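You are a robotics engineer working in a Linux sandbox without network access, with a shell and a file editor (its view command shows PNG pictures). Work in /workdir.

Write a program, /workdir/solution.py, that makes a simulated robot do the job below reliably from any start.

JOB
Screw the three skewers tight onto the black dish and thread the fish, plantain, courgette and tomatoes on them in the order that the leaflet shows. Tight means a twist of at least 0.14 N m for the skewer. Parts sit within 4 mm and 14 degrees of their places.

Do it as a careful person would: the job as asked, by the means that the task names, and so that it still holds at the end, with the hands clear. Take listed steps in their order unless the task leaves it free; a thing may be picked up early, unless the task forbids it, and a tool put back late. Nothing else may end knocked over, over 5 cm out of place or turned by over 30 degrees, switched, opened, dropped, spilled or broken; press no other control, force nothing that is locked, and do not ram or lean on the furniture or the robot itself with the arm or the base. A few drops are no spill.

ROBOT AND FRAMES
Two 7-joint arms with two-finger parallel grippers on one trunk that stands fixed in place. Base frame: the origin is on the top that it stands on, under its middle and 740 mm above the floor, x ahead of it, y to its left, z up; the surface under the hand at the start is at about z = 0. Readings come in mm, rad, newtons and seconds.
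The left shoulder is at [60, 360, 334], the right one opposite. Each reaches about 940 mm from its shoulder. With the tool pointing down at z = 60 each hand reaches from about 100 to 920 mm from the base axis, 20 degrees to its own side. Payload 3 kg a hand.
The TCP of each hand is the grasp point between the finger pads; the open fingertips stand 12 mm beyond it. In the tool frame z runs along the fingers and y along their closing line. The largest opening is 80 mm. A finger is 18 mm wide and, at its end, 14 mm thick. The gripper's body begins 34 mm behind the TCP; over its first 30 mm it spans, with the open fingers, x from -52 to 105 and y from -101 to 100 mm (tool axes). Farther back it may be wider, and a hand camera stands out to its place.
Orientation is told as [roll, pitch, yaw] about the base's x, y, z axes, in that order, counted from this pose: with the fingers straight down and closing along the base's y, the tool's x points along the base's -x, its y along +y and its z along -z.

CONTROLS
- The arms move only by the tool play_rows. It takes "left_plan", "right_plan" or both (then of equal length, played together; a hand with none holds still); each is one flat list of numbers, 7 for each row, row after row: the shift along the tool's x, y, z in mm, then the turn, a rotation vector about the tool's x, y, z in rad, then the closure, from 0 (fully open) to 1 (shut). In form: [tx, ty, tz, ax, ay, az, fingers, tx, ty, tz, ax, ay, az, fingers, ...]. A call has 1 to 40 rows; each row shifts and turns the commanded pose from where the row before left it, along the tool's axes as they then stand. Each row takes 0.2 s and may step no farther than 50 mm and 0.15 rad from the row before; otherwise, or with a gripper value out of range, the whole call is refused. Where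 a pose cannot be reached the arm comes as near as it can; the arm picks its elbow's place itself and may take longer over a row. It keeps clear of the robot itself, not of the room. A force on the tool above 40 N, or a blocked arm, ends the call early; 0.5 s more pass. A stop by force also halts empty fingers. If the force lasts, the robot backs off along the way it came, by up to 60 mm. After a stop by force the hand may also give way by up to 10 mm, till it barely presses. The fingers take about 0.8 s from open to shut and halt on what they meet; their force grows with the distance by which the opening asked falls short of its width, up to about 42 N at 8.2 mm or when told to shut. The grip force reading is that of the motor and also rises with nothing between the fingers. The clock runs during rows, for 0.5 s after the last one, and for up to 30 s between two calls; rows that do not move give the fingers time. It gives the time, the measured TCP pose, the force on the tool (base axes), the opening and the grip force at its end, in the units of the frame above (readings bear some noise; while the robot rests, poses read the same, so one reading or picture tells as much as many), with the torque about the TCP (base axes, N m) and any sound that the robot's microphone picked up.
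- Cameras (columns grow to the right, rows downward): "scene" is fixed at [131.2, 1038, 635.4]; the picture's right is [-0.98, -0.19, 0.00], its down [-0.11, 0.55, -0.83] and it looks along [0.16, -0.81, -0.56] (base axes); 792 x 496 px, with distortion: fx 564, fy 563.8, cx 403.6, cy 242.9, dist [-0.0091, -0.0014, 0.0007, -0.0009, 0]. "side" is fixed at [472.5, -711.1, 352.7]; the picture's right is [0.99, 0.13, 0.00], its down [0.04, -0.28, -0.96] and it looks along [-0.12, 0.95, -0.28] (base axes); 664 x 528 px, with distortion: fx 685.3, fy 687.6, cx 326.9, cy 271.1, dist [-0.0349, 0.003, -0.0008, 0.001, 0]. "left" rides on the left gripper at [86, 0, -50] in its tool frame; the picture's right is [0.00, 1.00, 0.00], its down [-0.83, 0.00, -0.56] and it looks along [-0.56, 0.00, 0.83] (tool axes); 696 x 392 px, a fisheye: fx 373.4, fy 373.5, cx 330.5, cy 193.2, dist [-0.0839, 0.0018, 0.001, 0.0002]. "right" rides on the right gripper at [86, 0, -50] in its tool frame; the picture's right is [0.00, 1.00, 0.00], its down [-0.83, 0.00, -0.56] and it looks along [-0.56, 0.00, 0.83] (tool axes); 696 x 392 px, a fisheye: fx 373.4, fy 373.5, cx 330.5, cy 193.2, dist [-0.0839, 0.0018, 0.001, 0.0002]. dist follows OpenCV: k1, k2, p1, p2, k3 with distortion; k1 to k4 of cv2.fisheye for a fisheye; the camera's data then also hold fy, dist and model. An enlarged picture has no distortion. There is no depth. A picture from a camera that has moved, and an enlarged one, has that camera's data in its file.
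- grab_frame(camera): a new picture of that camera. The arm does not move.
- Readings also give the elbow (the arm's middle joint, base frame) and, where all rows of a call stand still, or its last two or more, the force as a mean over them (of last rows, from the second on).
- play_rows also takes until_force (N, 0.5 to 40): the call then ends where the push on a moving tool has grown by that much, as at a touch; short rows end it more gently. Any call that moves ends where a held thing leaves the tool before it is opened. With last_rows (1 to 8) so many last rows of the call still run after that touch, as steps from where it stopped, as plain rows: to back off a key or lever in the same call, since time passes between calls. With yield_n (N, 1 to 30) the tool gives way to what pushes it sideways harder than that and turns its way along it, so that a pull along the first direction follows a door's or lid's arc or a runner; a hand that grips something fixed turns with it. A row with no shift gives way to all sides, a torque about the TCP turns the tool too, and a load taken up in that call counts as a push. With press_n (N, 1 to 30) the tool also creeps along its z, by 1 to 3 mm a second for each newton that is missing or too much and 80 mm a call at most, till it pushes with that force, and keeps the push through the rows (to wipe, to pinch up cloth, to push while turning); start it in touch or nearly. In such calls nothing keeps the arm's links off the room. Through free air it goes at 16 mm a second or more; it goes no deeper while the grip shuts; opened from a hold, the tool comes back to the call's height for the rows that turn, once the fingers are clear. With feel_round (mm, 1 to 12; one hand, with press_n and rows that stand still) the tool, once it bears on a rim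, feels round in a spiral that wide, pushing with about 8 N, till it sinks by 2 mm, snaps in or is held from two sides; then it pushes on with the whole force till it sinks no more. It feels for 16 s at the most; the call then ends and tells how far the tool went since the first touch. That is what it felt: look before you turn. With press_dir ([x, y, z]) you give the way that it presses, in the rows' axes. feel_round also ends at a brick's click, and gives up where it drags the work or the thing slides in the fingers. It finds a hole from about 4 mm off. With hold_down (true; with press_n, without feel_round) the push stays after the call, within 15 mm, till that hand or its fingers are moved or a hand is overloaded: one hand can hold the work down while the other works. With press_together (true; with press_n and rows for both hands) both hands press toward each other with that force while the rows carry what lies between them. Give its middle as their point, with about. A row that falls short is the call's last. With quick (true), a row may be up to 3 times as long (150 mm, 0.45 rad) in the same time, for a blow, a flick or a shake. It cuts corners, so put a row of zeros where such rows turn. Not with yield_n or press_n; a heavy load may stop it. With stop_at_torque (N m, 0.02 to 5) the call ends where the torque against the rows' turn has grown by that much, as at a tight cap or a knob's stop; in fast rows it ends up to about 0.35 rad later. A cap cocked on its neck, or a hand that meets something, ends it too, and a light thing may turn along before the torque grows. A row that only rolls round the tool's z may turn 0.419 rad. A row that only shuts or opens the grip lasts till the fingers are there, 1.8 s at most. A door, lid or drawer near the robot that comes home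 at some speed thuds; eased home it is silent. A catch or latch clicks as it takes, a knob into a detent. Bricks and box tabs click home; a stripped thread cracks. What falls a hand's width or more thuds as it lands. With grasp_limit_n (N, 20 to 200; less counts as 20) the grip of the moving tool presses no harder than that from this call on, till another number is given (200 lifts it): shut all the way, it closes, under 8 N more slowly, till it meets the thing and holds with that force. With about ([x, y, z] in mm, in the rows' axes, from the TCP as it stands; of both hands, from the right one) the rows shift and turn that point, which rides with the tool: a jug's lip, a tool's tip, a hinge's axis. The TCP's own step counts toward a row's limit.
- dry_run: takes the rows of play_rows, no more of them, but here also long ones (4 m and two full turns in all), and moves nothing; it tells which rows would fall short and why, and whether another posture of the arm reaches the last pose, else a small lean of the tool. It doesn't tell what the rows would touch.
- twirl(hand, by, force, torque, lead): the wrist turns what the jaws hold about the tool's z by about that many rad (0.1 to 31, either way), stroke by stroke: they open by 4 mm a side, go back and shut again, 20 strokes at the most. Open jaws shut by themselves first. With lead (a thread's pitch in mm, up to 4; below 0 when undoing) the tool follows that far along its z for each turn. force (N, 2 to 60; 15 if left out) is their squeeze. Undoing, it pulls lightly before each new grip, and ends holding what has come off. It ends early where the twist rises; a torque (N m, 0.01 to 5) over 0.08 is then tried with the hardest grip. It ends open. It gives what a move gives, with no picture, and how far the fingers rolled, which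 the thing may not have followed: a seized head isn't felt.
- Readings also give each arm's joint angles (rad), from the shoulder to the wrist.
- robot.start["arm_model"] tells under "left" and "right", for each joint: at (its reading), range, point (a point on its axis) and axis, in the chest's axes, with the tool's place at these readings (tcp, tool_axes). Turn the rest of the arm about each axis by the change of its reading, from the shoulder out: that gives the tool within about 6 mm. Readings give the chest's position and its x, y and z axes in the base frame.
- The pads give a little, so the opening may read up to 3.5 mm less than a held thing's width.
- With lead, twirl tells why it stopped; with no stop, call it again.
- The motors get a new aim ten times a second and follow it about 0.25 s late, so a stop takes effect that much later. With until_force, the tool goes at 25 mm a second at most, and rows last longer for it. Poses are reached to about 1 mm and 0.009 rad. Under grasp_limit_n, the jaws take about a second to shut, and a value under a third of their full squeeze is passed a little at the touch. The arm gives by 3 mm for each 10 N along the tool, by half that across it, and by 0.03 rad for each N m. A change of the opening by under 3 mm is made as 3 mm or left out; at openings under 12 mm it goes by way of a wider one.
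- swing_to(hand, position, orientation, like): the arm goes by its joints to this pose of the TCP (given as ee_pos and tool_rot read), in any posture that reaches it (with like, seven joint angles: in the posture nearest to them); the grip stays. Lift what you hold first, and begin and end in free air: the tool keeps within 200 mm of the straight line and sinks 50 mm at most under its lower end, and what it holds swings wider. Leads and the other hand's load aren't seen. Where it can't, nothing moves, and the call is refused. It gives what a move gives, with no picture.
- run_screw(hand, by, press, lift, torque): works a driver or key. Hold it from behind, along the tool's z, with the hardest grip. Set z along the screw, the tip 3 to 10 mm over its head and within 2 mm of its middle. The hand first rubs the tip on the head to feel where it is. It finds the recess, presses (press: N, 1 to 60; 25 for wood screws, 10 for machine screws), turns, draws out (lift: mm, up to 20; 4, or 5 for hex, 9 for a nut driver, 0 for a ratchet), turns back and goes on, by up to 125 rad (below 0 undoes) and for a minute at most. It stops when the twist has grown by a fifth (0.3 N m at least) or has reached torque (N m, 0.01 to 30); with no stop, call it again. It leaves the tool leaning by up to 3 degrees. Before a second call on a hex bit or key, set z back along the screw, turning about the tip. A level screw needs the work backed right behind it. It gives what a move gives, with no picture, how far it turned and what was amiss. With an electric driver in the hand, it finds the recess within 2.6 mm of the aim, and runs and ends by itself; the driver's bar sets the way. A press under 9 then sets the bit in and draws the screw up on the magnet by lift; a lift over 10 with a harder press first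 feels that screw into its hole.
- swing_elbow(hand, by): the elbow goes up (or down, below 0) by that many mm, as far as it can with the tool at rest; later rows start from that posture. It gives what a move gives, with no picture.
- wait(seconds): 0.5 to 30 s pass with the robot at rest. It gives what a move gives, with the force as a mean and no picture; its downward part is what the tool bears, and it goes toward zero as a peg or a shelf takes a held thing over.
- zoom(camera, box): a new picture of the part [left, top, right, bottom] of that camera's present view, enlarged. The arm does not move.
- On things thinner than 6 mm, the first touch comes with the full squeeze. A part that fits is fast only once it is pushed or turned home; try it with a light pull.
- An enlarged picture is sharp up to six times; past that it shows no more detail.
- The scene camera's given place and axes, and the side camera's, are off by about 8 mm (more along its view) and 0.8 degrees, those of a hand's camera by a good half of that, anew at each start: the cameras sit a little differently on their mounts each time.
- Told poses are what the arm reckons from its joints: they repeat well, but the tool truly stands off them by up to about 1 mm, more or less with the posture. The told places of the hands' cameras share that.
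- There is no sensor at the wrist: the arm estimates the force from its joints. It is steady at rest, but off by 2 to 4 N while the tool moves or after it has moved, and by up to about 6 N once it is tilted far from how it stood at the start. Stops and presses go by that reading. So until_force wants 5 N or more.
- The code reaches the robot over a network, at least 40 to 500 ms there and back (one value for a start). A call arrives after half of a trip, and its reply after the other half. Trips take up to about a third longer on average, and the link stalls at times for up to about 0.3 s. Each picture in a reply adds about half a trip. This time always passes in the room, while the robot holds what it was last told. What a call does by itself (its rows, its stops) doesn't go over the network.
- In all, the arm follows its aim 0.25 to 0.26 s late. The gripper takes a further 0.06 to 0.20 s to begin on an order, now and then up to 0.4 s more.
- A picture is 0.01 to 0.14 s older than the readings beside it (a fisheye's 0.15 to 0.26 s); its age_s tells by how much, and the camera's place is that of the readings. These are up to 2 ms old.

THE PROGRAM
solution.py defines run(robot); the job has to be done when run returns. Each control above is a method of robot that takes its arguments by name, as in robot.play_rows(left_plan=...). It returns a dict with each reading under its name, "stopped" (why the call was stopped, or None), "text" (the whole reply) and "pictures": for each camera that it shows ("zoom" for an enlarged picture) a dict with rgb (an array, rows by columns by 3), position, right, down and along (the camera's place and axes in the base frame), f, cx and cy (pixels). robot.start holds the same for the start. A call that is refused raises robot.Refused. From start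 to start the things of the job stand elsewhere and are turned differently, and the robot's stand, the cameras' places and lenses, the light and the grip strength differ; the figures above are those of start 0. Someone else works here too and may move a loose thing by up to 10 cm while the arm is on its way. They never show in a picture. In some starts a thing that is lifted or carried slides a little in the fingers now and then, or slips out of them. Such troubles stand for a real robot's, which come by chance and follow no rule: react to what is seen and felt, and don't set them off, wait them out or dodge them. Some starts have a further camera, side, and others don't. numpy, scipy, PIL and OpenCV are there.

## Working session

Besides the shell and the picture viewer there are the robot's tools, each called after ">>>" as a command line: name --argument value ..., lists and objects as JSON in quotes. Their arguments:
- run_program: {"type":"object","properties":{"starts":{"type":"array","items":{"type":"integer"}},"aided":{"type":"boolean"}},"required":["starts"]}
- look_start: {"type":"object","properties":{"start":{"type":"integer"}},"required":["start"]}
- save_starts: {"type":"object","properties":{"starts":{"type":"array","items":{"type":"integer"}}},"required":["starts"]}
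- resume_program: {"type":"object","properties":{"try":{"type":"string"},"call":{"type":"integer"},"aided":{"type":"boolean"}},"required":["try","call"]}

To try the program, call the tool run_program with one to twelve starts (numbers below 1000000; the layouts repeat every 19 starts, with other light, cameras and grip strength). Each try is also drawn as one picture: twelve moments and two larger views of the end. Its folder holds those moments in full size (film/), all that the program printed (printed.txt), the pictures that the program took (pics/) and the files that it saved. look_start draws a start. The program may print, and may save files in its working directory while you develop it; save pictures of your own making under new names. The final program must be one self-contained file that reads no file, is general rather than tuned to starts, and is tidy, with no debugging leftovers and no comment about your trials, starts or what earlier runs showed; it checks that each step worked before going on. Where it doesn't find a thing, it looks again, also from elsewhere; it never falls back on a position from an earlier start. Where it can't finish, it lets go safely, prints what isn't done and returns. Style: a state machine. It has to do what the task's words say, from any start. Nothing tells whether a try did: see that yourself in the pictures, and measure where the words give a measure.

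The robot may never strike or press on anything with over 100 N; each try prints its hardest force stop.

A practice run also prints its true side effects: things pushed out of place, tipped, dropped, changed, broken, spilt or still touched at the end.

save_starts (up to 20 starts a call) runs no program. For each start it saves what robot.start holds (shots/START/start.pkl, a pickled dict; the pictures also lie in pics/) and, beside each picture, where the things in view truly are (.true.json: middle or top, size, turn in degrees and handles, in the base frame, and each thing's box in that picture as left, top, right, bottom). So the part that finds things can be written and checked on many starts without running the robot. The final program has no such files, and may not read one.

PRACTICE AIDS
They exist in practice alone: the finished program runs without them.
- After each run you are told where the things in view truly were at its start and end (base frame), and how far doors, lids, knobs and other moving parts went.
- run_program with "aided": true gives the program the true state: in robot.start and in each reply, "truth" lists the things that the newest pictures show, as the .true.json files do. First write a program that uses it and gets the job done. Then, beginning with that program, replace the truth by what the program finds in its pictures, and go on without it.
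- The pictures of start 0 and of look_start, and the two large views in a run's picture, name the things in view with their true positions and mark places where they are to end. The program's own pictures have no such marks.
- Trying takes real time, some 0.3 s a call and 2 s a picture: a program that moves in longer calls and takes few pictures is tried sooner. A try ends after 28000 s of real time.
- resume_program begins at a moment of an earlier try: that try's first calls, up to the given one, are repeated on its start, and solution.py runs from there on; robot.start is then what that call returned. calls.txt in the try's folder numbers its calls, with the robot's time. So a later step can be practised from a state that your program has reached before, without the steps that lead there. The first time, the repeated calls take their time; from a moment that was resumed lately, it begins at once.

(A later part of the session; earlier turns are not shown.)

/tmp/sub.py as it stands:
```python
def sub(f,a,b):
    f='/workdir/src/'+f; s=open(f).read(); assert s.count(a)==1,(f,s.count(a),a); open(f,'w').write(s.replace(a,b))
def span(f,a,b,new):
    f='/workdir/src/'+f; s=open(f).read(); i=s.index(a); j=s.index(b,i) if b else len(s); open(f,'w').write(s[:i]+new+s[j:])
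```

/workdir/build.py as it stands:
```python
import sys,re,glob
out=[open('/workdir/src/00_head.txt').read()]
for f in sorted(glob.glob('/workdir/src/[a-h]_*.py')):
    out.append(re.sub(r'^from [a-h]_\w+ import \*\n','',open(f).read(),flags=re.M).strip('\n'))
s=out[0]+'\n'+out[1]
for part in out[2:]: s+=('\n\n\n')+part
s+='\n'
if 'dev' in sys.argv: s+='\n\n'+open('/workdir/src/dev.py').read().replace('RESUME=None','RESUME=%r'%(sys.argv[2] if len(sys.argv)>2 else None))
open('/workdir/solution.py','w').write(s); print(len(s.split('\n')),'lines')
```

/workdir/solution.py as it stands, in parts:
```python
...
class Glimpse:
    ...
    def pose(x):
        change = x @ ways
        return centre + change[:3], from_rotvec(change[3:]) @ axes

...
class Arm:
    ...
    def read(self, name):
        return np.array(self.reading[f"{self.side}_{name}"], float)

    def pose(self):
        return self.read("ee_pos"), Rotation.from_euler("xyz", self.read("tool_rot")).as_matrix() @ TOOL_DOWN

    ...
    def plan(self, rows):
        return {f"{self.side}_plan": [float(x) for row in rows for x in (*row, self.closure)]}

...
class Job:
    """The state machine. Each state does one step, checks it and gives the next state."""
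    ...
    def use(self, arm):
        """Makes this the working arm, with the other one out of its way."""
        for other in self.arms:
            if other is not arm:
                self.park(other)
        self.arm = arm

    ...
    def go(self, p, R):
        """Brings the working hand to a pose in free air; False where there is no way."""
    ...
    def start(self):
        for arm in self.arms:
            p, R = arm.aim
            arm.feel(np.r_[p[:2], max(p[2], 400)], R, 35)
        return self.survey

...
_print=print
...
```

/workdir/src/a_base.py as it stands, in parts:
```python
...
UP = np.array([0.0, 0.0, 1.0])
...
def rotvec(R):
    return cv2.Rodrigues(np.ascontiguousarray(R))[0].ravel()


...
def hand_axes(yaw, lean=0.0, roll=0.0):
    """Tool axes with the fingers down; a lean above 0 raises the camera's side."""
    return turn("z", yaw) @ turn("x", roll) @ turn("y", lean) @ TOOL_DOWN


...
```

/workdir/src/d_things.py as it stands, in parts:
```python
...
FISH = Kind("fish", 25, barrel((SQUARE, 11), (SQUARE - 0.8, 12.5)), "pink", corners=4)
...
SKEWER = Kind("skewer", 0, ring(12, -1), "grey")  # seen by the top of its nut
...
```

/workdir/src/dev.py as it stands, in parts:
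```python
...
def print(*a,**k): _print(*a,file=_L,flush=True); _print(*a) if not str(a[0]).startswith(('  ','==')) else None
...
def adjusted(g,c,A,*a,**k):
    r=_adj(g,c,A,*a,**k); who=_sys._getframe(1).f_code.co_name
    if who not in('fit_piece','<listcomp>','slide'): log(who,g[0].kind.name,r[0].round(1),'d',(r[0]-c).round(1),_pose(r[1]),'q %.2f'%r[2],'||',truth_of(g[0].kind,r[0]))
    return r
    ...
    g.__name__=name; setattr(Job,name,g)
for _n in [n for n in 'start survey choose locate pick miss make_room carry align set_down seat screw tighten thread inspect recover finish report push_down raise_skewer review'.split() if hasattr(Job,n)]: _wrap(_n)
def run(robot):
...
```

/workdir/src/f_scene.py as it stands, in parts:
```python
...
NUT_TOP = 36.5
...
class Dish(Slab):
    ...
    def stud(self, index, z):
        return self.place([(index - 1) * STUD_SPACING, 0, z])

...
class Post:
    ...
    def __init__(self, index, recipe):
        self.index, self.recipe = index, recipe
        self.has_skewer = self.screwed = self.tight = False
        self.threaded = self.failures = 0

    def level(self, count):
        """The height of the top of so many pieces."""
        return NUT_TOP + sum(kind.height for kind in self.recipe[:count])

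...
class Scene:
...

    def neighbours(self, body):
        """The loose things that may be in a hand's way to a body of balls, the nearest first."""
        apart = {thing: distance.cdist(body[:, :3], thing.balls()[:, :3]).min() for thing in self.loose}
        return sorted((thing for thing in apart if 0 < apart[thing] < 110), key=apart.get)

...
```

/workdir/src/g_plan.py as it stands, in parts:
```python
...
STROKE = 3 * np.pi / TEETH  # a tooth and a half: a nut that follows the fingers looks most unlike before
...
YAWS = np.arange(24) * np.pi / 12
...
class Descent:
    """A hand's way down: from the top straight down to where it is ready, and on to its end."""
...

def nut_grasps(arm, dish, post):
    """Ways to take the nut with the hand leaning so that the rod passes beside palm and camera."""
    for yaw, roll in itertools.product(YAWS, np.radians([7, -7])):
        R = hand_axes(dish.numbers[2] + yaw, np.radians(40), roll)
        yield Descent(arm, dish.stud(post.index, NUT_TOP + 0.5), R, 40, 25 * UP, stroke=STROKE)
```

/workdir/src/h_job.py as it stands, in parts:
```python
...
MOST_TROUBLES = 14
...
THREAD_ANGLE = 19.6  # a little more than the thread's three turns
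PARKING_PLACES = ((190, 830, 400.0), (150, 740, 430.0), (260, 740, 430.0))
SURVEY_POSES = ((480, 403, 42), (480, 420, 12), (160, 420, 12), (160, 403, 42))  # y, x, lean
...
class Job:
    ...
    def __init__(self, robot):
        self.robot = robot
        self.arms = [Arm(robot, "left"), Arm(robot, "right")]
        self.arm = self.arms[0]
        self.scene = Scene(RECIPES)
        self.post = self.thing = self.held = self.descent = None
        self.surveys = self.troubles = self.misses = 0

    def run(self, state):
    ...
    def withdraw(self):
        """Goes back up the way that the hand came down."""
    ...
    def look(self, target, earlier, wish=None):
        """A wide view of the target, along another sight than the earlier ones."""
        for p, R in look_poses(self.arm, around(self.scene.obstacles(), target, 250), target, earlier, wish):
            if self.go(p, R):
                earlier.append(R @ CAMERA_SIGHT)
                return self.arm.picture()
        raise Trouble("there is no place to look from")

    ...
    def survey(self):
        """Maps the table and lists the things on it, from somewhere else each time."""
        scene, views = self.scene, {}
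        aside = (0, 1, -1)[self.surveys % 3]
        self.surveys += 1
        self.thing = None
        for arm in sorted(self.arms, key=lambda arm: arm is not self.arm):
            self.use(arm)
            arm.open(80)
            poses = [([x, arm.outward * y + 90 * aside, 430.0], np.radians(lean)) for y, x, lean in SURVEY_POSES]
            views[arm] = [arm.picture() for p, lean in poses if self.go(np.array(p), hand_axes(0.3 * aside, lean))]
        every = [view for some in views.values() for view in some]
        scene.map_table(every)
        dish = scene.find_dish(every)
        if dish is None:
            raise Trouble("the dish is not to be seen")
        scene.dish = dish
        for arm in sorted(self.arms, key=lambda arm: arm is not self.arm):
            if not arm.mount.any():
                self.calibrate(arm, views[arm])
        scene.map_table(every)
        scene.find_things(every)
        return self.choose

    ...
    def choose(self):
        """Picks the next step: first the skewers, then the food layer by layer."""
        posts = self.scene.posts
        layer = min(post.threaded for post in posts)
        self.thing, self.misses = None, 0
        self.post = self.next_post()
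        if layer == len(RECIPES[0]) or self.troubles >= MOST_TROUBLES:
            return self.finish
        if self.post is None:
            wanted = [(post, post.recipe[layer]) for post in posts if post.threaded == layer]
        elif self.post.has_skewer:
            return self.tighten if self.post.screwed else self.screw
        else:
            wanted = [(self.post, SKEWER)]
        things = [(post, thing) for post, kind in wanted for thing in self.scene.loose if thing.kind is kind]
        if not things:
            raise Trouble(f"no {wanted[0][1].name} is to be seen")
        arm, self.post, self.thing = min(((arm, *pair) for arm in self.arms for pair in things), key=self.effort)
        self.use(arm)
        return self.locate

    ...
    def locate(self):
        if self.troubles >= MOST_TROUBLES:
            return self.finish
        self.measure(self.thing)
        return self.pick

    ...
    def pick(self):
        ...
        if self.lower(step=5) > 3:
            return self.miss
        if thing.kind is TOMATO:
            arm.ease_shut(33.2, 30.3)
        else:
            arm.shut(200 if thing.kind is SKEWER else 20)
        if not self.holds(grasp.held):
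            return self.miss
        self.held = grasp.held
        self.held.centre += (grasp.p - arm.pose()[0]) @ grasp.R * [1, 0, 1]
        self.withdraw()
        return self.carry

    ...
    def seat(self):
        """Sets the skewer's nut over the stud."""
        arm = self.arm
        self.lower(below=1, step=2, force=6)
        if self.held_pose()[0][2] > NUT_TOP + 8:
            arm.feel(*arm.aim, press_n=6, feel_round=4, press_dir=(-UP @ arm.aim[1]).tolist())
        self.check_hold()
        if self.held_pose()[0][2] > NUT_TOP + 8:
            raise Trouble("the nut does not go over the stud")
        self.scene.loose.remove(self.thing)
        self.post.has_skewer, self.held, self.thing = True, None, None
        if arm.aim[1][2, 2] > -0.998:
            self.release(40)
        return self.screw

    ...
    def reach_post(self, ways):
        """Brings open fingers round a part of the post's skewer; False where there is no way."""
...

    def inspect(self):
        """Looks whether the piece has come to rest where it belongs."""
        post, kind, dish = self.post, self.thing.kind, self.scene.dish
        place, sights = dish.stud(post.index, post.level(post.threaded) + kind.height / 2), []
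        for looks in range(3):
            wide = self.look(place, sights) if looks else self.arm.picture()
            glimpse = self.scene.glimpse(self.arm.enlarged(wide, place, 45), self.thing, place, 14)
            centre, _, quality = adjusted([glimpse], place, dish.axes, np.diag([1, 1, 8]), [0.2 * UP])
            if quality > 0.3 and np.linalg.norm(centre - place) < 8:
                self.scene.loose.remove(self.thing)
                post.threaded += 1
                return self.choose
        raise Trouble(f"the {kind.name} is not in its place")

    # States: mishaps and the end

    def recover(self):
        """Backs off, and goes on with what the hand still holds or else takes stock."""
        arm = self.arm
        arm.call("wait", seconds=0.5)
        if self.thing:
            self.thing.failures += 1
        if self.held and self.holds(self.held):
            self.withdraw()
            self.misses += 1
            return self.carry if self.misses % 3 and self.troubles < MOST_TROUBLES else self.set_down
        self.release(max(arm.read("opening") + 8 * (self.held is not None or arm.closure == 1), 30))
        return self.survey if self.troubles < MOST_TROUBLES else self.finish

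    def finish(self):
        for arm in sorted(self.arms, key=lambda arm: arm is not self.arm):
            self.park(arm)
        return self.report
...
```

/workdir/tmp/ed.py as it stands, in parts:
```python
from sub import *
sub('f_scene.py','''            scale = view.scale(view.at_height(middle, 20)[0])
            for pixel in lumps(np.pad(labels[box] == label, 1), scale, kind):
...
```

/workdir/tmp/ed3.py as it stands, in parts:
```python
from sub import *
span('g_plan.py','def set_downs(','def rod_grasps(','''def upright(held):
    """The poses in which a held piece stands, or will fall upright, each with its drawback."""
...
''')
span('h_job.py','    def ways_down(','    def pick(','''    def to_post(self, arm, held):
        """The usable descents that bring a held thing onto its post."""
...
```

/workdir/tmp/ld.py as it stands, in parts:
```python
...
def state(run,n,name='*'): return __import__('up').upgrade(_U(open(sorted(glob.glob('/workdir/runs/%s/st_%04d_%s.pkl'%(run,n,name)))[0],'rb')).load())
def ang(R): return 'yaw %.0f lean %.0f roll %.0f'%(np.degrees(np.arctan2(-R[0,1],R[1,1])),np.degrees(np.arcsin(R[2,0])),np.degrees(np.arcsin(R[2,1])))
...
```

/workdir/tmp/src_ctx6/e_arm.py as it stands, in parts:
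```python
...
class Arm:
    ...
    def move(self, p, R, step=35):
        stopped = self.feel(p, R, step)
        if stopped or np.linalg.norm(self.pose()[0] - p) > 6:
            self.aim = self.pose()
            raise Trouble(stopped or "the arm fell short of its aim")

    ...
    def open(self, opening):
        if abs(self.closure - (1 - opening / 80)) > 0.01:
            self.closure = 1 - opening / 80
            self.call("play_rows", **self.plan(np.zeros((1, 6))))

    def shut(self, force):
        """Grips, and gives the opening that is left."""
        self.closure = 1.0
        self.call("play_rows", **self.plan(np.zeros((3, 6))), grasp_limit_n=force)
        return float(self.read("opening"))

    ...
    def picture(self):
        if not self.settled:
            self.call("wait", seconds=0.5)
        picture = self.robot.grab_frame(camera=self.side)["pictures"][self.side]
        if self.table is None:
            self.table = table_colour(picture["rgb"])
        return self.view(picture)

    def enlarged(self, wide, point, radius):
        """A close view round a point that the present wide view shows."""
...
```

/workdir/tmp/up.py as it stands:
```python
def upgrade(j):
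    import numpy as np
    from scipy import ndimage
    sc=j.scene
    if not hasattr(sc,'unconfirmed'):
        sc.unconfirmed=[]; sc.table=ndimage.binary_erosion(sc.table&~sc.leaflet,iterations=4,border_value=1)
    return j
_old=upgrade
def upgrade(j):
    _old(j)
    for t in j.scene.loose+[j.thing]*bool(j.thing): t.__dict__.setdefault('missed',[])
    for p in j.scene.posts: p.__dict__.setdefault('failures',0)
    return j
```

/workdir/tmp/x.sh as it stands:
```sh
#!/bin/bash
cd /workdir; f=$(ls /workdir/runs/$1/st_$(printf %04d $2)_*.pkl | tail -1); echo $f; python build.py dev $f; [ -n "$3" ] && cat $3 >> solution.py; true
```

```bash
cd /workdir/tmp; export OMP_NUM_THREADS=1; cat > p1.py <<'E'
from sub import *
span('g_plan.py','def nut_grasps',None,'''def leaning_grasps(arm, p, yaws, opening, stroke):
    """Ways to grip a thing on a post and turn it, with the hand leaning so that the rod passes beside the camera."""
    for yaw, roll in itertools.product(yaws, np.radians([7, -7])):
        yield Descent(arm, p, hand_axes(yaw, np.radians(40), roll), opening, 25 * UP, stroke=stroke)


def nut_grasps(arm, dish, post):
    return leaning_grasps(arm, dish.stud(post.index, NUT_TOP + 0.5), dish.numbers[2] + YAWS, 40, STROKE)


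def top_piece_grasps(arm, dish, post):
    sides, opening = (4, 46) if post.recipe[post.threaded] is FISH else (10, 52)
    yaws = dish.numbers[2] + post.askew + np.arange(sides) * 2 * np.pi / sides
    return leaning_grasps(arm, dish.stud(post.index, post.level(post.threaded + 1) - 4), yaws, opening, post.askew)
''')
sub('f_scene.py','''        self.threaded = self.failures = 0
''','''        self.threaded = self.failures = 0
        self.askew = 0.0  # how far the piece that was threaded last has turned in its fall
''')
sub('f_scene.py','''    def neighbours(self''','''    def put_on(self, post, thing):
        self.loose.remove(thing)
        post.threaded += thing.kind is not SKEWER
        post.has_skewer = True

    def neighbours(self''')
sub('h_job.py','''        self.scene.loose.remove(self.thing)
        self.post.has_skewer, self.held, self.thing = True, None, None
''','''        self.scene.put_on(self.post, self.thing)
        self.held = self.thing = None
''')
span('h_job.py','    def inspect(self','    # States: mishaps','''    def inspect(self):
        """Looks whether the thing has come to rest where it belongs."""
        post, kind, dish = self.post, self.thing.kind, self.scene.dish
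        height = NUT_TOP + 3 if kind is SKEWER else post.level(post.threaded) + kind.height / 2
        place, sights = dish.stud(post.index, height), []
        for looks in range(3):
            wide = self.look(place, sights) if looks else self.arm.picture()
            glimpse = self.scene.glimpse(self.arm.enlarged(wide, place, 45), self.thing, place, 14)
            centre, axes, quality = adjusted([glimpse], place, dish.axes, np.diag([1, 1, 8]), [0.3 * UP])
            if quality > (0.5 if kind is SKEWER else 0.3) and np.linalg.norm(centre - place) < 8:
                post.askew = rotvec(axes @ dish.axes.T)[2]
                if kind.corners and abs(post.askew) > MOST_ASKEW and self.misses < 2:
                    return self.straighten
                self.scene.put_on(post, self.thing)
                return self.choose
        print(f"inspect: the {kind.name} is not on its post")
        self.troubles += 0.25
        return self.survey

    def straighten(self):
        """Turns a piece on its skewer till it faces as the leaflet shows."""
        self.misses += 1
        if self.reach_post(top_piece_grasps):
            arm, (p, R) = self.arm, self.arm.aim
            arm.shut(20)
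            arm.move(p, self.descent.turned, 12)
            arm.open(self.descent.opening)
            arm.move(p, R)
            self.withdraw()
        return self.inspect

''')
sub('h_job.py','''        return self.survey if self.troubles < MOST_TROUBLES else self.finish

    def finish''','''        lifted, self.lifted = self.lifted, False
        return self.inspect if lifted and self.thing and self.post else self.survey

    def finish''')
sub('h_job.py','''        scene, views = self.scene, {}
''','''        if self.troubles >= MOST_TROUBLES:
            return self.finish
        scene, views = self.scene, {}
''')
sub('h_job.py','''        self.held = grasp.held
''','''        self.held, self.lifted = grasp.held, True
''')
sub('h_job.py','self.thing, self.misses = None, 0','self.thing, self.lifted, self.misses = None, False, 0')
sub('h_job.py','''        self.surveys = self.troubles = self.misses = 0
''','''        self.lifted = False
        self.surveys = self.troubles = self.misses = 0
''')
sub('h_job.py','''PARKING_PLACES =''','''MOST_ASKEW = np.radians(9)
PARKING_PLACES =''')
sub('dev.py',"thread inspect recover","thread inspect straighten recover")
E
python p1.py; sed -i "s/    for p in j.scene.posts: p.__dict__.setdefault('failures',0)/&\n    j.__dict__.setdefault('lifted',False)/" up.py; cd ..; grep -A1 "== .* inspect" runs/038_start39/log.txt | grep -v "^--" | head -6 | cut -c1-130
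```

```text
== #315 t=644 cpu=12 inspect right ('plantain', array([262., 179.,  20.]), 0)
   inspect plantain [338.1 -42.9  51. ] d [ 1.6 -0.7  4. ] tilt 0 yaw 137 q 0.92 || err [-0.9  0.1  4. ] tilt 0 yaw -152.0
== #353 t=687 cpu=13 inspect right ('courgette', array([508.,   3.,   9.]), 1)
   inspect courgette [268.8 -11.9  48.4] d [-0.7  0.4  3.4] tilt 0 yaw 157 q 0.92 || err [-2.2 -0.9  3.4] tilt 0 yaw -50.0
== #391 t=731 cpu=15 inspect right ('fish', array([442.,  79.,  13.]), 2)
   inspect fish [201.2  16.8  47.9] d [-1.6 -1.1 -1.1] tilt 0 yaw 152 q 0.66 || err [ 0.2 -1.2 -1.1] tilt 0 yaw 151.0
```

```bash
cd /workdir; tmp/x.sh 038_start39 315; cat >> solution.py <<'E'
_ch=Job.choose
def choose(s): return s.finish if sum(p.threaded for p in s.scene.posts)>=3 else _ch(s)
Job.choose=choose
MOST_ASKEW=np.radians(3)
E
```

```text
/workdir/runs/038_start39/st_0315_inspect.pkl
2028 lines
```

>>> resume_program --try "038_start39" --call 315 --aided true

```text
start 39: the program ran to its end; ended at 764 s after 97 calls; force stops 0; side effects: none; picture: runs/040_start39/film.png
truly, at the start (base frame, mm): skewer dish middle [260.0, -7.0, 15.0], turned 157.0 degrees; plantain slice middle [484.0, 221.0, 23.0], turned 71.0 degrees; fish chunk middle [184.0, 207.0, 13.0], turned -98.0 degrees; courgette slice middle [525.0, -290.0, 9.0], turned -115.0 degrees; cherry tomato middle [247.0, -211.0, 26.0], turned -142.0 degrees; courgette slice middle [509.0, 3.0, 9.0], turned -75.0 degrees; cherry tomato middle [442.0, -146.0, 15.0], turned -174.0 degrees; plantain slice middle [224.0, 368.0, 18.0], turned 147.0 degrees; fish chunk middle [385.0, 330.0, 25.0], turned -97.0 degrees; fish chunk middle [443.0, 79.0, 13.0], turned -16.0 degrees;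 courgette slice middle [395.0, -429.0, 9.0], turned 52.0 degrees; cherry tomato middle [467.0, -435.0, 14.0], turned 138.0 degrees; plantain slice middle [262.0, 180.0, 20.0], turned -42.0 degrees; skewer middle [279.0, -331.0, 85.0], turned -92.0 degrees; skewer middle [354.0, -333.0, 85.0], turned -92.0 degrees; skewer middle [429.0, -336.0, 85.0], turned -92.0 degrees
truly, at the end (base frame, mm): skewer dish middle [259.0, -7.0, 15.0], turned 156.0 degrees; plantain slice middle [484.0, 221.0, 23.0], turned 71.0 degrees; fish chunk middle [184.0, 207.0, 13.0], turned -98.0 degrees; courgette slice middle [525.0, -290.0, 9.0], turned -115.0 degrees; cherry tomato middle [247.0, -211.0, 26.0], turned -142.0 degrees; courgette slice middle [270.0, -12.0, 45.0], turned -121.0 degrees; cherry tomato middle [442.0, -146.0, 15.0], turned -174.0 degrees; plantain slice middle [224.0, 368.0, 18.0], turned 147.0 degrees; fish chunk middle [385.0, 330.0, 25.0], turned -97.0 degrees; fish chunk middle [202.0, 18.0, 49.0], turned 154.0 degrees; courgette slice middle [395.0, -429.0, 9.0], turned 52.0 degrees; cherry tomato middle [467.0, -435.0, 14.0], turned 138.0 degrees; plantain slice middle [338.0, -44.0, 47.0], turned -131.0 degrees; skewer middle [202.0, 18.0, 91.0], turned 50.0 degrees; skewer middle [338.0, -43.0, 91.0], turned -42.0 degrees; skewer middle [270.0, -12.0, 91.0], turned -73.0 degrees
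Not done: skewer 1 lacks fish, courgette, tomato.
Not done: skewer 2 lacks tomato, plantain, fish.
Not done: skewer 3 lacks courgette, tomato, plantain.
```

```bash
cd /workdir; tmp/f 040_start39 0 2000 | grep "inspect\|straighten\|descent" | grep -v TRUTH | cut -c1-120; python build.py dev
```

```text
== #315 t=0 inspect right 'plantain', [262, 179, 20], 0
 inspect plantain [336.5 -42.7 51 ] d [0.1 -0.5 4 ] tilt 0 yaw 145 q 0.94 || err [-1.5 0.3 4 ] tilt 0 yaw -142.0
== #319 t=645 straighten right 'plantain', [262, 179, 20], 0
 descent right [336 -42 54] yaw -35 lean 40 roll -7 None
== #332 t=666 inspect right 'plantain', [262, 179, 20], 0
 inspect plantain [337.1 -43.2 51 ] d [1.1 -0.9 4 ] tilt 0 yaw 157 q 0.89 || err [-0.9 0.8 4 ] tilt 0 yaw -131.0
 descent right [509 3 15] yaw 76 lean 0 roll -0 [-0, -0, 6], [-0, -0, -1]
 descent right [268 -13 134] yaw 36 lean -0 roll -0 [-0.5, -0 , 6.7], [-0, -0, -1]
== #370 t=711 inspect right 'courgette', [509, 2, 9], 1
 inspect courgette [267.7 -13.1 49.1] d [-1.7 -0.4 4.1] tilt 0 yaw 159 q 0.91 || err [-2.3 -1.1 4.1] tilt 0 yaw -121.0
 descent right [443 79 16] yaw 75 lean -0 roll -0 [0, 0, 3], [0, 0, -1]
 descent right [203 18 134] yaw -115 lean 0 roll 0 [-0.7, 0 , 3.6], [0, 0, -1]
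== #407 t=757 inspect right 'fish', [442, 79, 13], 2
 inspect fish [201.7 16.5 48.4] d [-1 -1.3 -0.6] tilt 0 yaw 155 q 0.63 || err [-0.3 -1.5 -0.6] tilt 0 yaw 154.0
2028 lines
```

>>> run_program --starts '[43,44,45,46,47]' --aided true

```text
start 43: the program ran to its end; ended at 1291 s after 780 calls; force stops 0; side effects: none; picture: runs/041_start43/film.png
truly, at the start (base frame, mm): skewer dish middle [355.0, -88.0, 15.0], turned -90.0 degrees; plantain slice middle [472.0, -51.0, 11.0], turned 41.0 degrees; fish chunk middle [351.0, 92.0, 25.0], turned -95.0 degrees; courgette slice middle [367.0, -531.0, 9.0], turned -162.0 degrees; cherry tomato middle [293.0, -543.0, 14.0], turned -179.0 degrees; courgette slice middle [527.0, -394.0, 9.0], turned 77.0 degrees; cherry tomato middle [230.0, -99.0, 14.0], turned 108.0 degrees; plantain slice middle [418.0, 186.0, 23.0], turned -83.0 degrees; fish chunk middle [208.0, 12.0, 13.0], turned -125.0 degrees; fish chunk middle [184.0, 196.0, 13.0], turned -36.0 degrees; courgette slice middle [344.0, -362.0, 21.0], turned 139.0 degrees; cherry tomato middle [461.0, -129.0, 14.0], turned 134.0 degrees; plantain slice middle [435.0, 308.0, 11.0], turned 174.0 degrees; skewer middle [269.0, -424.0, 85.0], turned -88.0 degrees; skewer middle [344.0, -422.0, 85.0], turned -88.0 degrees; skewer middle [419.0, -420.0, 85.0], turned -88.0 degrees
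truly, at the end (base frame, mm): skewer dish middle [359.0, -87.0, 15.0], turned -90.0 degrees; plantain slice middle [360.0, 0.0, 47.0], turned 53.0 degrees; fish chunk middle [359.0, -149.0, 49.0], turned -92.0 degrees; courgette slice middle [360.0, -74.0, 45.0], turned -83.0 degrees; cherry tomato middle [360.0, 0.0, 113.0], turned 23.0 degrees; courgette slice middle [359.0, -150.0, 70.0], turned 108.0 degrees; cherry tomato middle [360.0, -75.0, 67.0], turned 98.0 degrees; plantain slice middle [360.0, -75.0, 92.0], turned -92.0 degrees; fish chunk middle [361.0, 0.0, 70.0], turned -88.0 degrees; fish chunk middle [360.0, -74.0, 115.0], turned -92.0 degrees; courgette slice middle [360.0, 0.0, 91.0], turned -173.0 degrees; cherry tomato middle [359.0, -149.0, 92.0], turned 127.0 degrees; plantain slice middle [359.0, -149.0, 117.0], turned -162.0 degrees; skewer middle [359.0, -150.0, 91.0], turned -74.0 degrees; skewer middle [359.0, -75.0, 91.0], turned -32.0 degrees; skewer middle [360.0, 0.0, 91.0], turned -30.0 degrees
seat: the nut does not go over the stud
recover: stopped in row 1 (right hand): the held thing left the tool; the commanded pose is now the measured one

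start 44: the program ran to its end; ended at 1381 s after 791 calls; force stops 0; side effects: none; picture: runs/041_start44/film.png
truly, at the start (base frame, mm): skewer dish middle [278.0, -83.0, 15.0], turned 177.0 degrees; plantain slice middle [417.0, 225.0, 23.0], turned -132.0 degrees; fish chunk middle [468.0, 39.0, 25.0], turned -69.0 degrees; courgette slice middle [519.0, -301.0, 9.0], turned 133.0 degrees; cherry tomato middle [233.0, -215.0, 14.0], turned 10.0 degrees; courgette slice middle [440.0, -214.0, 9.0], turned 68.0 degrees; cherry tomato middle [386.0, -516.0, 14.0], turned 58.0 degrees; plantain slice middle [527.0, -83.0, 11.0], turned 78.0 degrees; fish chunk middle [197.0, 50.0, 13.0], turned 9.0 degrees; fish chunk middle [188.0, 225.0, 13.0], turned -12.0 degrees; courgette slice middle [218.0, -485.0, 15.0], turned 12.0 degrees; cherry tomato middle [381.0, -370.0, 26.0], turned 104.0 degrees; plantain slice middle [203.0, 157.0, 11.0], turned 32.0 degrees; skewer middle [280.0, -445.0, 85.0], turned -90.0 degrees; skewer middle [355.0, -445.0, 85.0], turned -90.0 degrees; skewer middle [430.0, -445.0, 85.0], turned -90.0 degrees
truly, at the end (base frame, mm): skewer dish middle [279.0, -84.0, 15.0], turned 177.0 degrees; plantain slice middle [216.0, -81.0, 117.0], turned 105.0 degrees; fish chunk middle [217.0, -80.0, 49.0], turned 178.0 degrees; courgette slice middle [216.0, -80.0, 70.0], turned -176.0 degrees; cherry tomato middle [365.0, -89.0, 113.0], turned 62.0 degrees; courgette slice middle [291.0, -85.0, 45.0], turned 155.0 degrees; cherry tomato middle [291.0, -84.0, 67.0], turned 179.0 degrees; plantain slice middle [366.0, -89.0, 47.0], turned 104.0 degrees; fish chunk middle [365.0, -89.0, 70.0], turned 177.0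 degrees; fish chunk middle [291.0, -84.0, 115.0], turned 175.0 degrees; courgette slice middle [366.0, -88.0, 91.0], turned -45.0 degrees; cherry tomato middle [216.0, -81.0, 92.0], turned 165.0 degrees; plantain slice middle [291.0, -85.0, 92.0], turned 32.0 degrees; skewer middle [216.0, -80.0, 91.0], turned 9.0 degrees; skewer middle [366.0, -89.0, 91.0], turned -36.0 degrees; skewer middle [291.0, -84.0, 91.0], turned -21.0 degrees

start 45: the program ran to its end; ended at 2034 s after 1211 calls; force stops 0; side effects: none; picture: runs/041_start45/film.png
truly, at the start (base frame, mm): skewer dish middle [314.0, -216.0, 15.0], turned -87.0 degrees; plantain slice middle [185.0, -299.0, 11.0], turned 158.0 degrees; fish chunk middle [437.0, -156.0, 13.0], turned -111.0 degrees; courgette slice middle [526.0, -420.0, 9.0], turned -44.0 degrees; cherry tomato middle [513.0, -560.0, 14.0], turned 44.0 degrees; courgette slice middle [491.0, -331.0, 9.0], turned -87.0 degrees; cherry tomato middle [185.0, -528.0, 14.0], turned -178.0 degrees; plantain slice middle [452.0, -236.0, 11.0], turned 176.0 degrees; fish chunk middle [153.0, -55.0, 18.0], turned -108.0 degrees; fish chunk middle [155.0, 75.0, 25.0], turned -68.0 degrees; courgette slice middle [289.0, -608.0, 9.0], turned -128.0 degrees; cherry tomato middle [511.0, -172.0, 14.0], turned -128.0 degrees; plantain slice middle [454.0, 202.0, 11.0], turned 126.0 degrees; skewer middle [280.0, -545.0, 85.0], turned -90.0 degrees; skewer middle [355.0, -545.0, 85.0], turned -90.0 degrees; skewer middle [430.0, -545.0, 85.0], turned -90.0 degrees
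truly, at the end (base frame, mm): skewer dish middle [317.0, -218.0, 15.0], turned -89.0 degrees; plantain slice middle [185.0, -299.0, 11.0], turned 158.0 degrees; fish chunk middle [317.0, -280.0, 49.0], turned -89.0 degrees; courgette slice middle [316.0, -205.0, 45.0], turned 122.0 degrees; cherry tomato middle [319.0, -280.0, 92.0], turned -125.0 degrees; courgette slice middle [318.0, -281.0, 70.0], turned -117.0 degrees; cherry tomato middle [315.0, -131.0, 113.0], turned -104.0 degrees; plantain slice middle [315.0, -131.0, 47.0], turned -161.0 degrees; fish chunk middle [316.0, -205.0, 115.0], turned -93.0 degrees; fish chunk middle [315.0, -130.0, 70.0], turned -89.0 degrees; courgette slice middle [313.0, -131.0, 91.0], turned -32.0 degrees; cherry tomato middle [316.0, -206.0, 67.0], turned -22.0 degrees; plantain slice middle [316.0, -206.0, 92.0], turned -88.0 degrees; skewer middle [318.0, -280.0, 91.0], turned -59.0 degrees; skewer middle [314.0, -131.0, 91.0], turned -12.0 degrees; skewer middle [316.0, -205.0, 91.0], turned -28.0 degrees
make_room: there is no way to the plantain
make_room: there is no way to the plantain
make_room: there is no way to the plantain
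locate: stopped (left hand): the arm was blocked (arm near the other arm); the commanded pose is now the measured one
make_room: there is no way to the plantain
make_room: there is no way to the plantain
make_room: there is no way to the plantain
make_room: there is no way to the plantain
make_room: there is no way to the plantain
make_room: there is no way to the plantain
make_room: there is no way to the plantain
make_room: there is no way to the plantain
make_room: there is no way to the plantain
make_room: there is no way to the plantain
locate: stopped (left hand): the arm was blocked (arm near the other arm); the commanded pose is now the measured one
make_room: there is no way to the plantain
make_room: there is no way to the plantain
make_room: there is no way to the plantain
make_room: there is no way to the plantain
make_room: there is no way to the plantain
make_room: there is no way to the plantain
make_room: there is no way to the plantain
make_room: there is no way to the plantain
make_room: there is no way to the plantain
make_room: there is no way to the plantain
make_room: there is no way to the plantain
Not done: skewer 3 lacks plantain.

start 46: the program ran to its end; ended at 1875 s after 1316 calls; force stops 1, the hardest at 61 N; side effects: none; picture: runs/041_start46/film.png
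truly, at the start (base frame, mm): skewer dish middle [362.0, -108.0, 15.0], turned -84.0 degrees; plantain slice middle [197.0, 13.0, 11.0], turned 159.0 degrees; fish chunk middle [166.0, 286.0, 13.0], turned -40.0 degrees; courgette slice middle [418.0, -515.0, 9.0], turned 65.0 degrees; cherry tomato middle [311.0, -368.0, 26.0], turned -125.0 degrees; courgette slice middle [193.0, -447.0, 9.0], turned 138.0 degrees; cherry tomato middle [503.0, -448.0, 14.0], turned 64.0 degrees; plantain slice middle [389.0, 141.0, 23.0], turned -166.0 degrees; fish chunk middle [274.0, 126.0, 25.0], turned 3.0 degrees; fish chunk middle [402.0, 296.0, 25.0], turned -39.0 degrees; courgette slice middle [479.0, -207.0, 9.0], turned 174.0 degrees; cherry tomato middle [182.0, -353.0, 14.0], turned -61.0 degrees; plantain slice middle [181.0, 164.0, 11.0], turned 131.0 degrees; skewer middle [280.0, -445.0, 85.0], turned -90.0 degrees; skewer middle [355.0, -445.0, 85.0], turned -90.0 degrees; skewer middle [430.0, -445.0, 85.0], turned -90.0 degrees
truly, at the end (base frame, mm): skewer dish middle [364.0, -113.0, 15.0], turned -84.0 degrees; plantain slice middle [363.0, -102.0, 92.0], turned 169.0 degrees; fish chunk middle [166.0, 286.0, 13.0], turned -40.0 degrees; courgette slice middle [371.0, -176.0, 70.0], turned -168.0 degrees; cherry tomato middle [370.0, -175.0, 92.0], turned -144.0 degrees; courgette slice middle [355.0, -27.0, 91.0], turned -59.0 degrees; cherry tomato middle [363.0, -102.0, 67.0], turned 102.0 degrees; plantain slice middle [355.0, -27.0, 47.0], turned -154.0 degrees; fish chunk middle [370.0, -176.0, 49.0], turned -86.0 degrees; fish chunk middle [355.0, -27.0, 70.0], turned -87.0 degrees; courgette slice middle [363.0, -101.0, 45.0], turned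 -166.0 degrees; cherry tomato middle [182.0, -353.0, 14.0], turned -61.0 degrees; plantain slice middle [370.0, -175.0, 117.0], turned -14.0 degrees; skewer middle [370.0, -175.0, 91.0], turned -86.0 degrees; skewer middle [355.0, -26.0, 91.0], turned -25.0 degrees; skewer middle [363.0, -101.0, 91.0], turned -41.0 degrees
make_room: there is no way to the fish
make_room: there is no way to the tomato
make_room: there is no way to the fish
make_room: there is no way to the tomato
make_room: there is no way to the fish
make_room: there is no way to the tomato
locate: stopped (left hand): the arm was blocked (arm near the other arm); the commanded pose is now the measured one
make_room: there is no way to the tomato
locate: stopped (left hand): the arm was blocked (arm near the other arm); the commanded pose is now the measured one
locate: stopped (left hand): the arm was blocked (arm near the other arm); the commanded pose is now the measured one
pick: stopped (right hand): the force on the tool passed its limit at 61 N (the readings are from after the stop); the commanded pose is now the measured one
make_room: there is no way to the tomato
locate: stopped (left hand): the arm was blocked (arm near the other arm); the commanded pose is now the measured one
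make_room: there is no way to the fish
make_room: there is no way to the tomato
locate: stopped (left hand): the arm was blocked (arm near the other arm); the commanded pose is now the measured one
make_room: there is no way to the fish
make_room: there is no way to the tomato
locate: stopped (left hand): the arm was blocked (arm near the other arm); the commanded pose is now the measured one
make_room: there is no way to the tomato
make_room: there is no way to the fish
Not done: skewer 1 lacks tomato.
Not done: skewer 2 lacks fish.

start 47: the program ran to its end; ended at 1850 s after 1036 calls; force stops 0; side effects: none; picture: runs/041_start47/film.png
truly, at the start (base frame, mm): skewer dish middle [306.0, 3.0, 15.0], turned -83.0 degrees; plantain slice middle [266.0, 293.0, 23.0], turned 100.0 degrees; fish chunk middle [257.0, 420.0, 19.0], turned -37.0 degrees; courgette slice middle [183.0, -84.0, 9.0], turned -11.0 degrees; cherry tomato middle [443.0, 1.0, 14.0], turned -127.0 degrees; courgette slice middle [507.0, -379.0, 9.0], turned -89.0 degrees; cherry tomato middle [294.0, -276.0, 26.0], turned 167.0 degrees; plantain slice middle [431.0, 443.0, 18.0], turned -26.0 degrees; fish chunk middle [440.0, 267.0, 25.0], turned 147.0 degrees; fish chunk middle [432.0, 193.0, 13.0], turned 49.0 degrees; courgette slice middle [224.0, -263.0, 9.0], turned 76.0 degrees; cherry tomato middle [322.0, -429.0, 14.0], turned 82.0 degrees; plantain slice middle [202.0, 229.0, 11.0], turned 23.0 degrees; skewer middle [295.0, -326.0, 85.0], turned -90.0 degrees; skewer middle [370.0, -326.0, 85.0], turned -90.0 degrees; skewer middle [445.0, -327.0, 85.0], turned -90.0 degrees
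truly, at the end (base frame, mm): skewer dish middle [306.0, 4.0, 15.0], turned -85.0 degrees; plantain slice middle [312.0, -59.0, 117.0], turned -16.0 degrees; fish chunk middle [306.0, 16.0, 115.0], turned -86.0 degrees; courgette slice middle [306.0, 16.0, 45.0], turned 3.0 degrees; cherry tomato middle [306.0, 16.0, 67.0], turned -146.0 degrees; courgette slice middle [313.0, -58.0, 70.0], turned -23.0 degrees; cherry tomato middle [312.0, -58.0, 92.0], turned 159.0 degrees; plantain slice middle [298.0, 90.0, 47.0], turned 63.0 degrees; fish chunk middle [312.0, -60.0, 49.0], turned -85.0 degrees; fish chunk middle [299.0, 91.0, 70.0], turned -88.0 degrees; courgette slice middle [298.0, 91.0, 91.0], turned 96.0 degrees; cherry tomato middle [299.0, 90.0, 113.0], turned -32.0 degrees; plantain slice middle [306.0, 16.0, 92.0], turned -155.0 degrees; skewer middle [312.0, -59.0, 91.0], turned -128.0 degrees; skewer middle [298.0, 90.0, 91.0], turned 79.0 degrees; skewer middle [305.0, 16.0, 91.0], turned -28.0 degrees
pick: stopped in row 5 (right hand): the held thing left the tool; the commanded pose is now the measured one
inspect: the plantain is not on its post
make_room: there is no way to the courgette
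align: the tomato has slipped out of the fingers
inspect: the tomato is not on its post
carry: the tomato has slipped out of the fingers
inspect: the tomato is not on its post
```

```bash
cd /workdir; for r in 041_start45 041_start46; do echo $r; grep "== .* pick\|== .*make_room\|DRY\|REFUSED\|blocked\|61 N\|no descent" runs/$r/log.txt | awk '/== .* pick/{p=$0; next} {if(p!="")print p; p=""; print}' | sed -e 's/F \[[^]]*\] Tz [^ ]* //; s/\.\([], ]\)/\1/g; s/[()]//g; s/array//g; s/hand would fall short//; s/t=[0-9]* cpu=[0-9]*//' | cut -c1-170 | head -24; done; grep -B12 "61 N" runs/041_start46/log.txt | head -14 | cut -c1-190
```

```text
041_start45
== #767  pick right 'plantain', [ 185, -298,   11], 2
   DRY right : row 2 row 2: the arm would meet the robot's body; short by 37.0 mm and 0.0 rad; no clear posture reaches the last pose from here
   REFUSED swing_to it found no way there; nothing moved [ 195 -293  235]
   REFUSED swing_to it found no way there; nothing moved [ 191 -288  235]
   REFUSED swing_to it found no way there; nothing moved [ 196 -302  235]
   no descent
== #774  make_room left 'plantain', [ 185, -298,   11], 2
   REFUSED swing_to it found no way there; nothing moved [ 222 -320  235]
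   REFUSED swing_to it found no way there; nothing moved [ 228 -298  235]
   REFUSED swing_to it found no way there; nothing moved [ 222 -277  235]
   REFUSED swing_to it found no way there; nothing moved [ 207 -261  235]
== #787  pick left 'plantain', [ 186, -299,   11], 2
   REFUSED swing_to it found no way there; nothing moved [ 196 -294  235]
   REFUSED swing_to it found no way there; nothing moved [ 192 -289  235]
   REFUSED swing_to it found no way there; nothing moved [ 197 -302  235]
   DRY right : row 2 row 2: the arm would meet the robot's body; short by 38.0 mm and 0.0 rad; no clear posture reaches the last pose from here
   no descent
== #793  make_room right 'plantain', [ 186, -299,   11], 2
== #801  pick right 'plantain', [ 185, -298,   11], 2
   DRY right : row 2 row 2: the arm would meet the robot's body; short by 37.0 mm and 0.0 rad; no clear posture reaches the last pose from here
   REFUSED swing_to it found no way there; nothing moved [ 195 -293  235]
   REFUSED swing_to it found no way there; nothing moved [ 191 -289  235]
   REFUSED swing_to it found no way there; nothing moved [ 196 -302  235]
   no descent
041_start46
== #556  pick left 'plantain', [197,  13,  11], 1
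   no descent
   no descent
== #684  pick right 'plantain', [180, 163,  11], 2
   REFUSED swing_to it found no way there; nothing moved [180 163 235]
   REFUSED swing_to it found no way there; nothing moved [199 309 235]
   REFUSED swing_to it found no way there; nothing moved [205 287 235]
   REFUSED swing_to it found no way there; nothing moved [199 266 235]
   REFUSED swing_to it found no way there; nothing moved [183 250 235]
== #726  pick right 'fish', [165, 287,  13], 1
   REFUSED swing_to it found no way there; nothing moved [174 280 235]
   REFUSED swing_to it found no way there; nothing moved [176 285 235]
   REFUSED swing_to it found no way there; nothing moved [190 267 235]
   REFUSED swing_to it found no way there; nothing moved [196 282 235]
   REFUSED swing_to it found no way there; nothing moved [194 298 235]
   DRY left : row 2 row 2: the arm would meet the robot's body; short by 14.0 mm and 0.0 rad; no clear posture reaches the last pose from here; it does with the tool turn
   DRY left : row 2 row 2: the arm would meet the robot's body; short by 18.0 mm and 0.0 rad; no clear posture reaches the last pose from here; it does with the tool turn
   DRY left : row 2 row 2: the arm would meet the robot's body; short by 18.0 mm and 0.0 rad; no clear posture reaches the last pose from here; it does with the tool turn
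   no descent
== #739  make_room left 'fish', [165, 287,  13], 1
   REFUSED swing_to it found no way there; nothing moved [ 225 -355  235]
   REFUSED swing_to it found no way there; nothing moved [ 219 -333  235]
   REFUSED swing_to it found no way there; nothing moved [ 203 -317  235]
   REFUSED swing_to it found no way there; nothing moved [ 219 -333  235]
   fit 2 [166.4 285.6  16.7] tilt 5 yaw 51 q 0.82 || err [ 0.4 -0.4  3.7] tilt 0 yaw -40.0
   resting_pose fish [164.9 286.   12.5] d [-1.5  0.5  0. ] tilt 0 yaw 51 q 0.62 || err [-1.1  0.  -0.5] tilt 0 yaw -40.0
   #1001 swing_to {} [164.9, 188.5, 235.2] F [-2.2, 0.1, 2.2] Tz -0.1 op 80.0 0.0  stops so far: 3
   #1002 wait {} [164.9, 188.3, 235.0] F [-1.6, 0.1, 1.5] Tz -0.07 op 80.0 0.0  stops so far: 3
   fit 3 [165.5 285.7  15.3] tilt 5 yaw 51 q 0.65 || err [-0.5 -0.3  2.3] tilt 0 yaw -40.0
   resting_pose fish [164.9 286.6  12.5] d [-0.7  0.8  0. ] tilt 0 yaw 52 q 0.58 || err [-1.1  0.6 -0.5] tilt 0 yaw -40.0
== #1004 t=1476 cpu=87 pick right ('fish', array([165., 287.,  13.]), 1)
   REFUSED swing_to it found no way there; nothing moved [174. 279. 235.]
   REFUSED swing_to it found no way there; nothing moved [176. 285. 235.]
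   REFUSED swing_to it found no way there; nothing moved [169. 276. 235.]
   REFUSED swing_to it found no way there; nothing moved [190. 267. 235.]
   REFUSED swing_to it found no way there; nothing moved [196. 282. 235.]
   #1010 swing_to {} [304.7, -231.4, 193.0] F [1.0, 0.9, 0.2] Tz 0.05 op 80.0 0.0 stopped (right hand): the force on the tool passed its limit at 61 N (the readings are from after the stop);
pick: stopped (right hand): the force on the tool passed its limit at 61 N (the readings are from after the stop); the commanded pose is now the measured one
```

```bash
cd /workdir; cat > tmp/e8.py <<'E'
def run(robot):
    job=Job(robot); job.start(); out=[]
    def probe(arm,a,b,tag):
        p,R=arm.aim; mid=np.r_[a[:2],p[2]]
        rows=[np.r_[s@R,0,0,0] for s in (mid-p,a-mid,b-a)]
        t=robot.dry_run(**arm.plan(rows))['text']
        other=[x for x in job.arms if x is not arm][0]
        out.append(dict(tag=tag,side=arm.side,a=a,b=b,R=R,q=arm.read('joint angles'),qo=np.array(arm.reading[other.side+'_joint angles']),text=t))
    for arm in job.arms:
        job.use(arm); s=arm.outward; arm.open(50)
        base=np.array([60,-s*360.,0])
        for lean,yaw in [(0,y) for y in (0,90,180,-90)]+[(40,y) for y in (-45,-90,-135,180)]+[(-25,y) for y in (0,45,90)]+[(60,-90),(60,-140)]:
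            R=hand_axes(np.radians(-yaw*s),np.radians(lean))
            if not job.go(np.array([360,0,430.]),R): _print('no',lean,yaw); continue
            for z in (20,100,170,235,310):
                for b in (5,35,65,90):
                    w=np.array([np.cos(np.radians(b)),s*np.sin(np.radians(b)),0])
                    probe(arm,base+330*w+z*UP,base+40*w+z*UP,('other',lean,yaw,z,b))
        base=np.array([60,s*360.,0])
        for lean in (40,55,70):
            for yaw in (0,35,-35,60,-60):
                if not job.go(np.array([400,s*360,430.]),hand_axes(np.radians(yaw),np.radians(lean))): _print('no',lean,yaw); continue
                for z in (20,100,170,235,310):
                    probe(arm,base+[380,0,z],base+[40,0,z],('own',lean,yaw,z,0))
        job.go(np.array([450,s*360,430.]),hand_axes(0))
    pickle.dump((out,{k:v for k,v in robot.start.items() if k not in('pictures','truth')}),open('probe.pkl','wb'))
E
python build.py dev; cat tmp/e8.py >> solution.py; cd tmp; cat > t34.py <<'E'
from ld import *
j=state('041_start46',1004,'pick'); k=state('041_start46',1010,'recover'); a=j.arms[1]
print(a.read('joint angles'),a.pose()[0],ang(a.pose()[1]),a.parked,j.arms[0].parked,j.arms[0].pose()[0]); b=k.arms[1]; print(b.read('joint angles'),b.pose()[0],ang(b.pose()[1]))
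E
OMP_NUM_THREADS=1 python t34.py
```

```text
2028 lines
[ 1.41  0.15 -0.02  2.15  0.01  0.84 -0.2 ] [164.9 188.3 235. ] yaw 90 lean -0 roll 0 False True [190.8 829.5 399.6]
[-0.09  0.17  0.29  2.42  0.33  1.7   0.63] [ 304.7 -231.4  193. ] yaw -19 lean 59 roll -21
```

>>> run_program --starts '[46]' --aided true

```text
start 46: the program ran to its end; ended at 247 s after 692 calls; force stops 0; side effects: none; picture: runs/042_start46/film.png
truly, at the start (base frame, mm): skewer dish middle [362.0, -108.0, 15.0], turned -84.0 degrees; plantain slice middle [197.0, 13.0, 11.0], turned 159.0 degrees; fish chunk middle [166.0, 286.0, 13.0], turned -40.0 degrees; courgette slice middle [418.0, -515.0, 9.0], turned 65.0 degrees; cherry tomato middle [311.0, -368.0, 26.0], turned -125.0 degrees; courgette slice middle [193.0, -447.0, 9.0], turned 138.0 degrees; cherry tomato middle [503.0, -448.0, 14.0], turned 64.0 degrees; plantain slice middle [389.0, 141.0, 23.0], turned -166.0 degrees; fish chunk middle [274.0, 126.0, 25.0], turned 3.0 degrees; fish chunk middle [402.0, 296.0, 25.0], turned -39.0 degrees; courgette slice middle [479.0, -207.0, 9.0], turned 174.0 degrees; cherry tomato middle [182.0, -353.0, 14.0], turned -61.0 degrees; plantain slice middle [181.0, 164.0, 11.0], turned 131.0 degrees; skewer middle [280.0, -445.0, 85.0], turned -90.0 degrees; skewer middle [355.0, -445.0, 85.0], turned -90.0 degrees; skewer middle [430.0, -445.0, 85.0], turned -90.0 degrees
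truly, at the end (base frame, mm): skewer dish middle [362.0, -108.0, 15.0], turned -84.0 degrees; plantain slice middle [197.0, 13.0, 11.0], turned 159.0 degrees; fish chunk middle [166.0, 286.0, 13.0], turned -40.0 degrees; courgette slice middle [418.0, -515.0, 9.0], turned 65.0 degrees; cherry tomato middle [311.0, -368.0, 26.0], turned -125.0 degrees; courgette slice middle [193.0, -447.0, 9.0], turned 138.0 degrees; cherry tomato middle [503.0, -448.0, 14.0], turned 64.0 degrees; plantain slice middle [389.0, 141.0, 23.0], turned -166.0 degrees; fish chunk middle [274.0, 126.0, 25.0], turned 3.0 degrees; fish chunk middle [402.0, 296.0, 25.0], turned -39.0 degrees; courgette slice middle [479.0, -207.0, 9.0], turned 174.0 degrees; cherry tomato middle [182.0, -353.0, 14.0], turned -61.0 degrees; plantain slice middle [181.0, 164.0, 11.0], turned 131.0 degrees; skewer middle [280.0, -445.0, 85.0], turned -90.0 degrees; skewer middle [355.0, -445.0, 85.0], turned -90.0 degrees; skewer middle [430.0, -445.0, 85.0], turned -90.0 degrees
no 0 -90
no 0 -90
```

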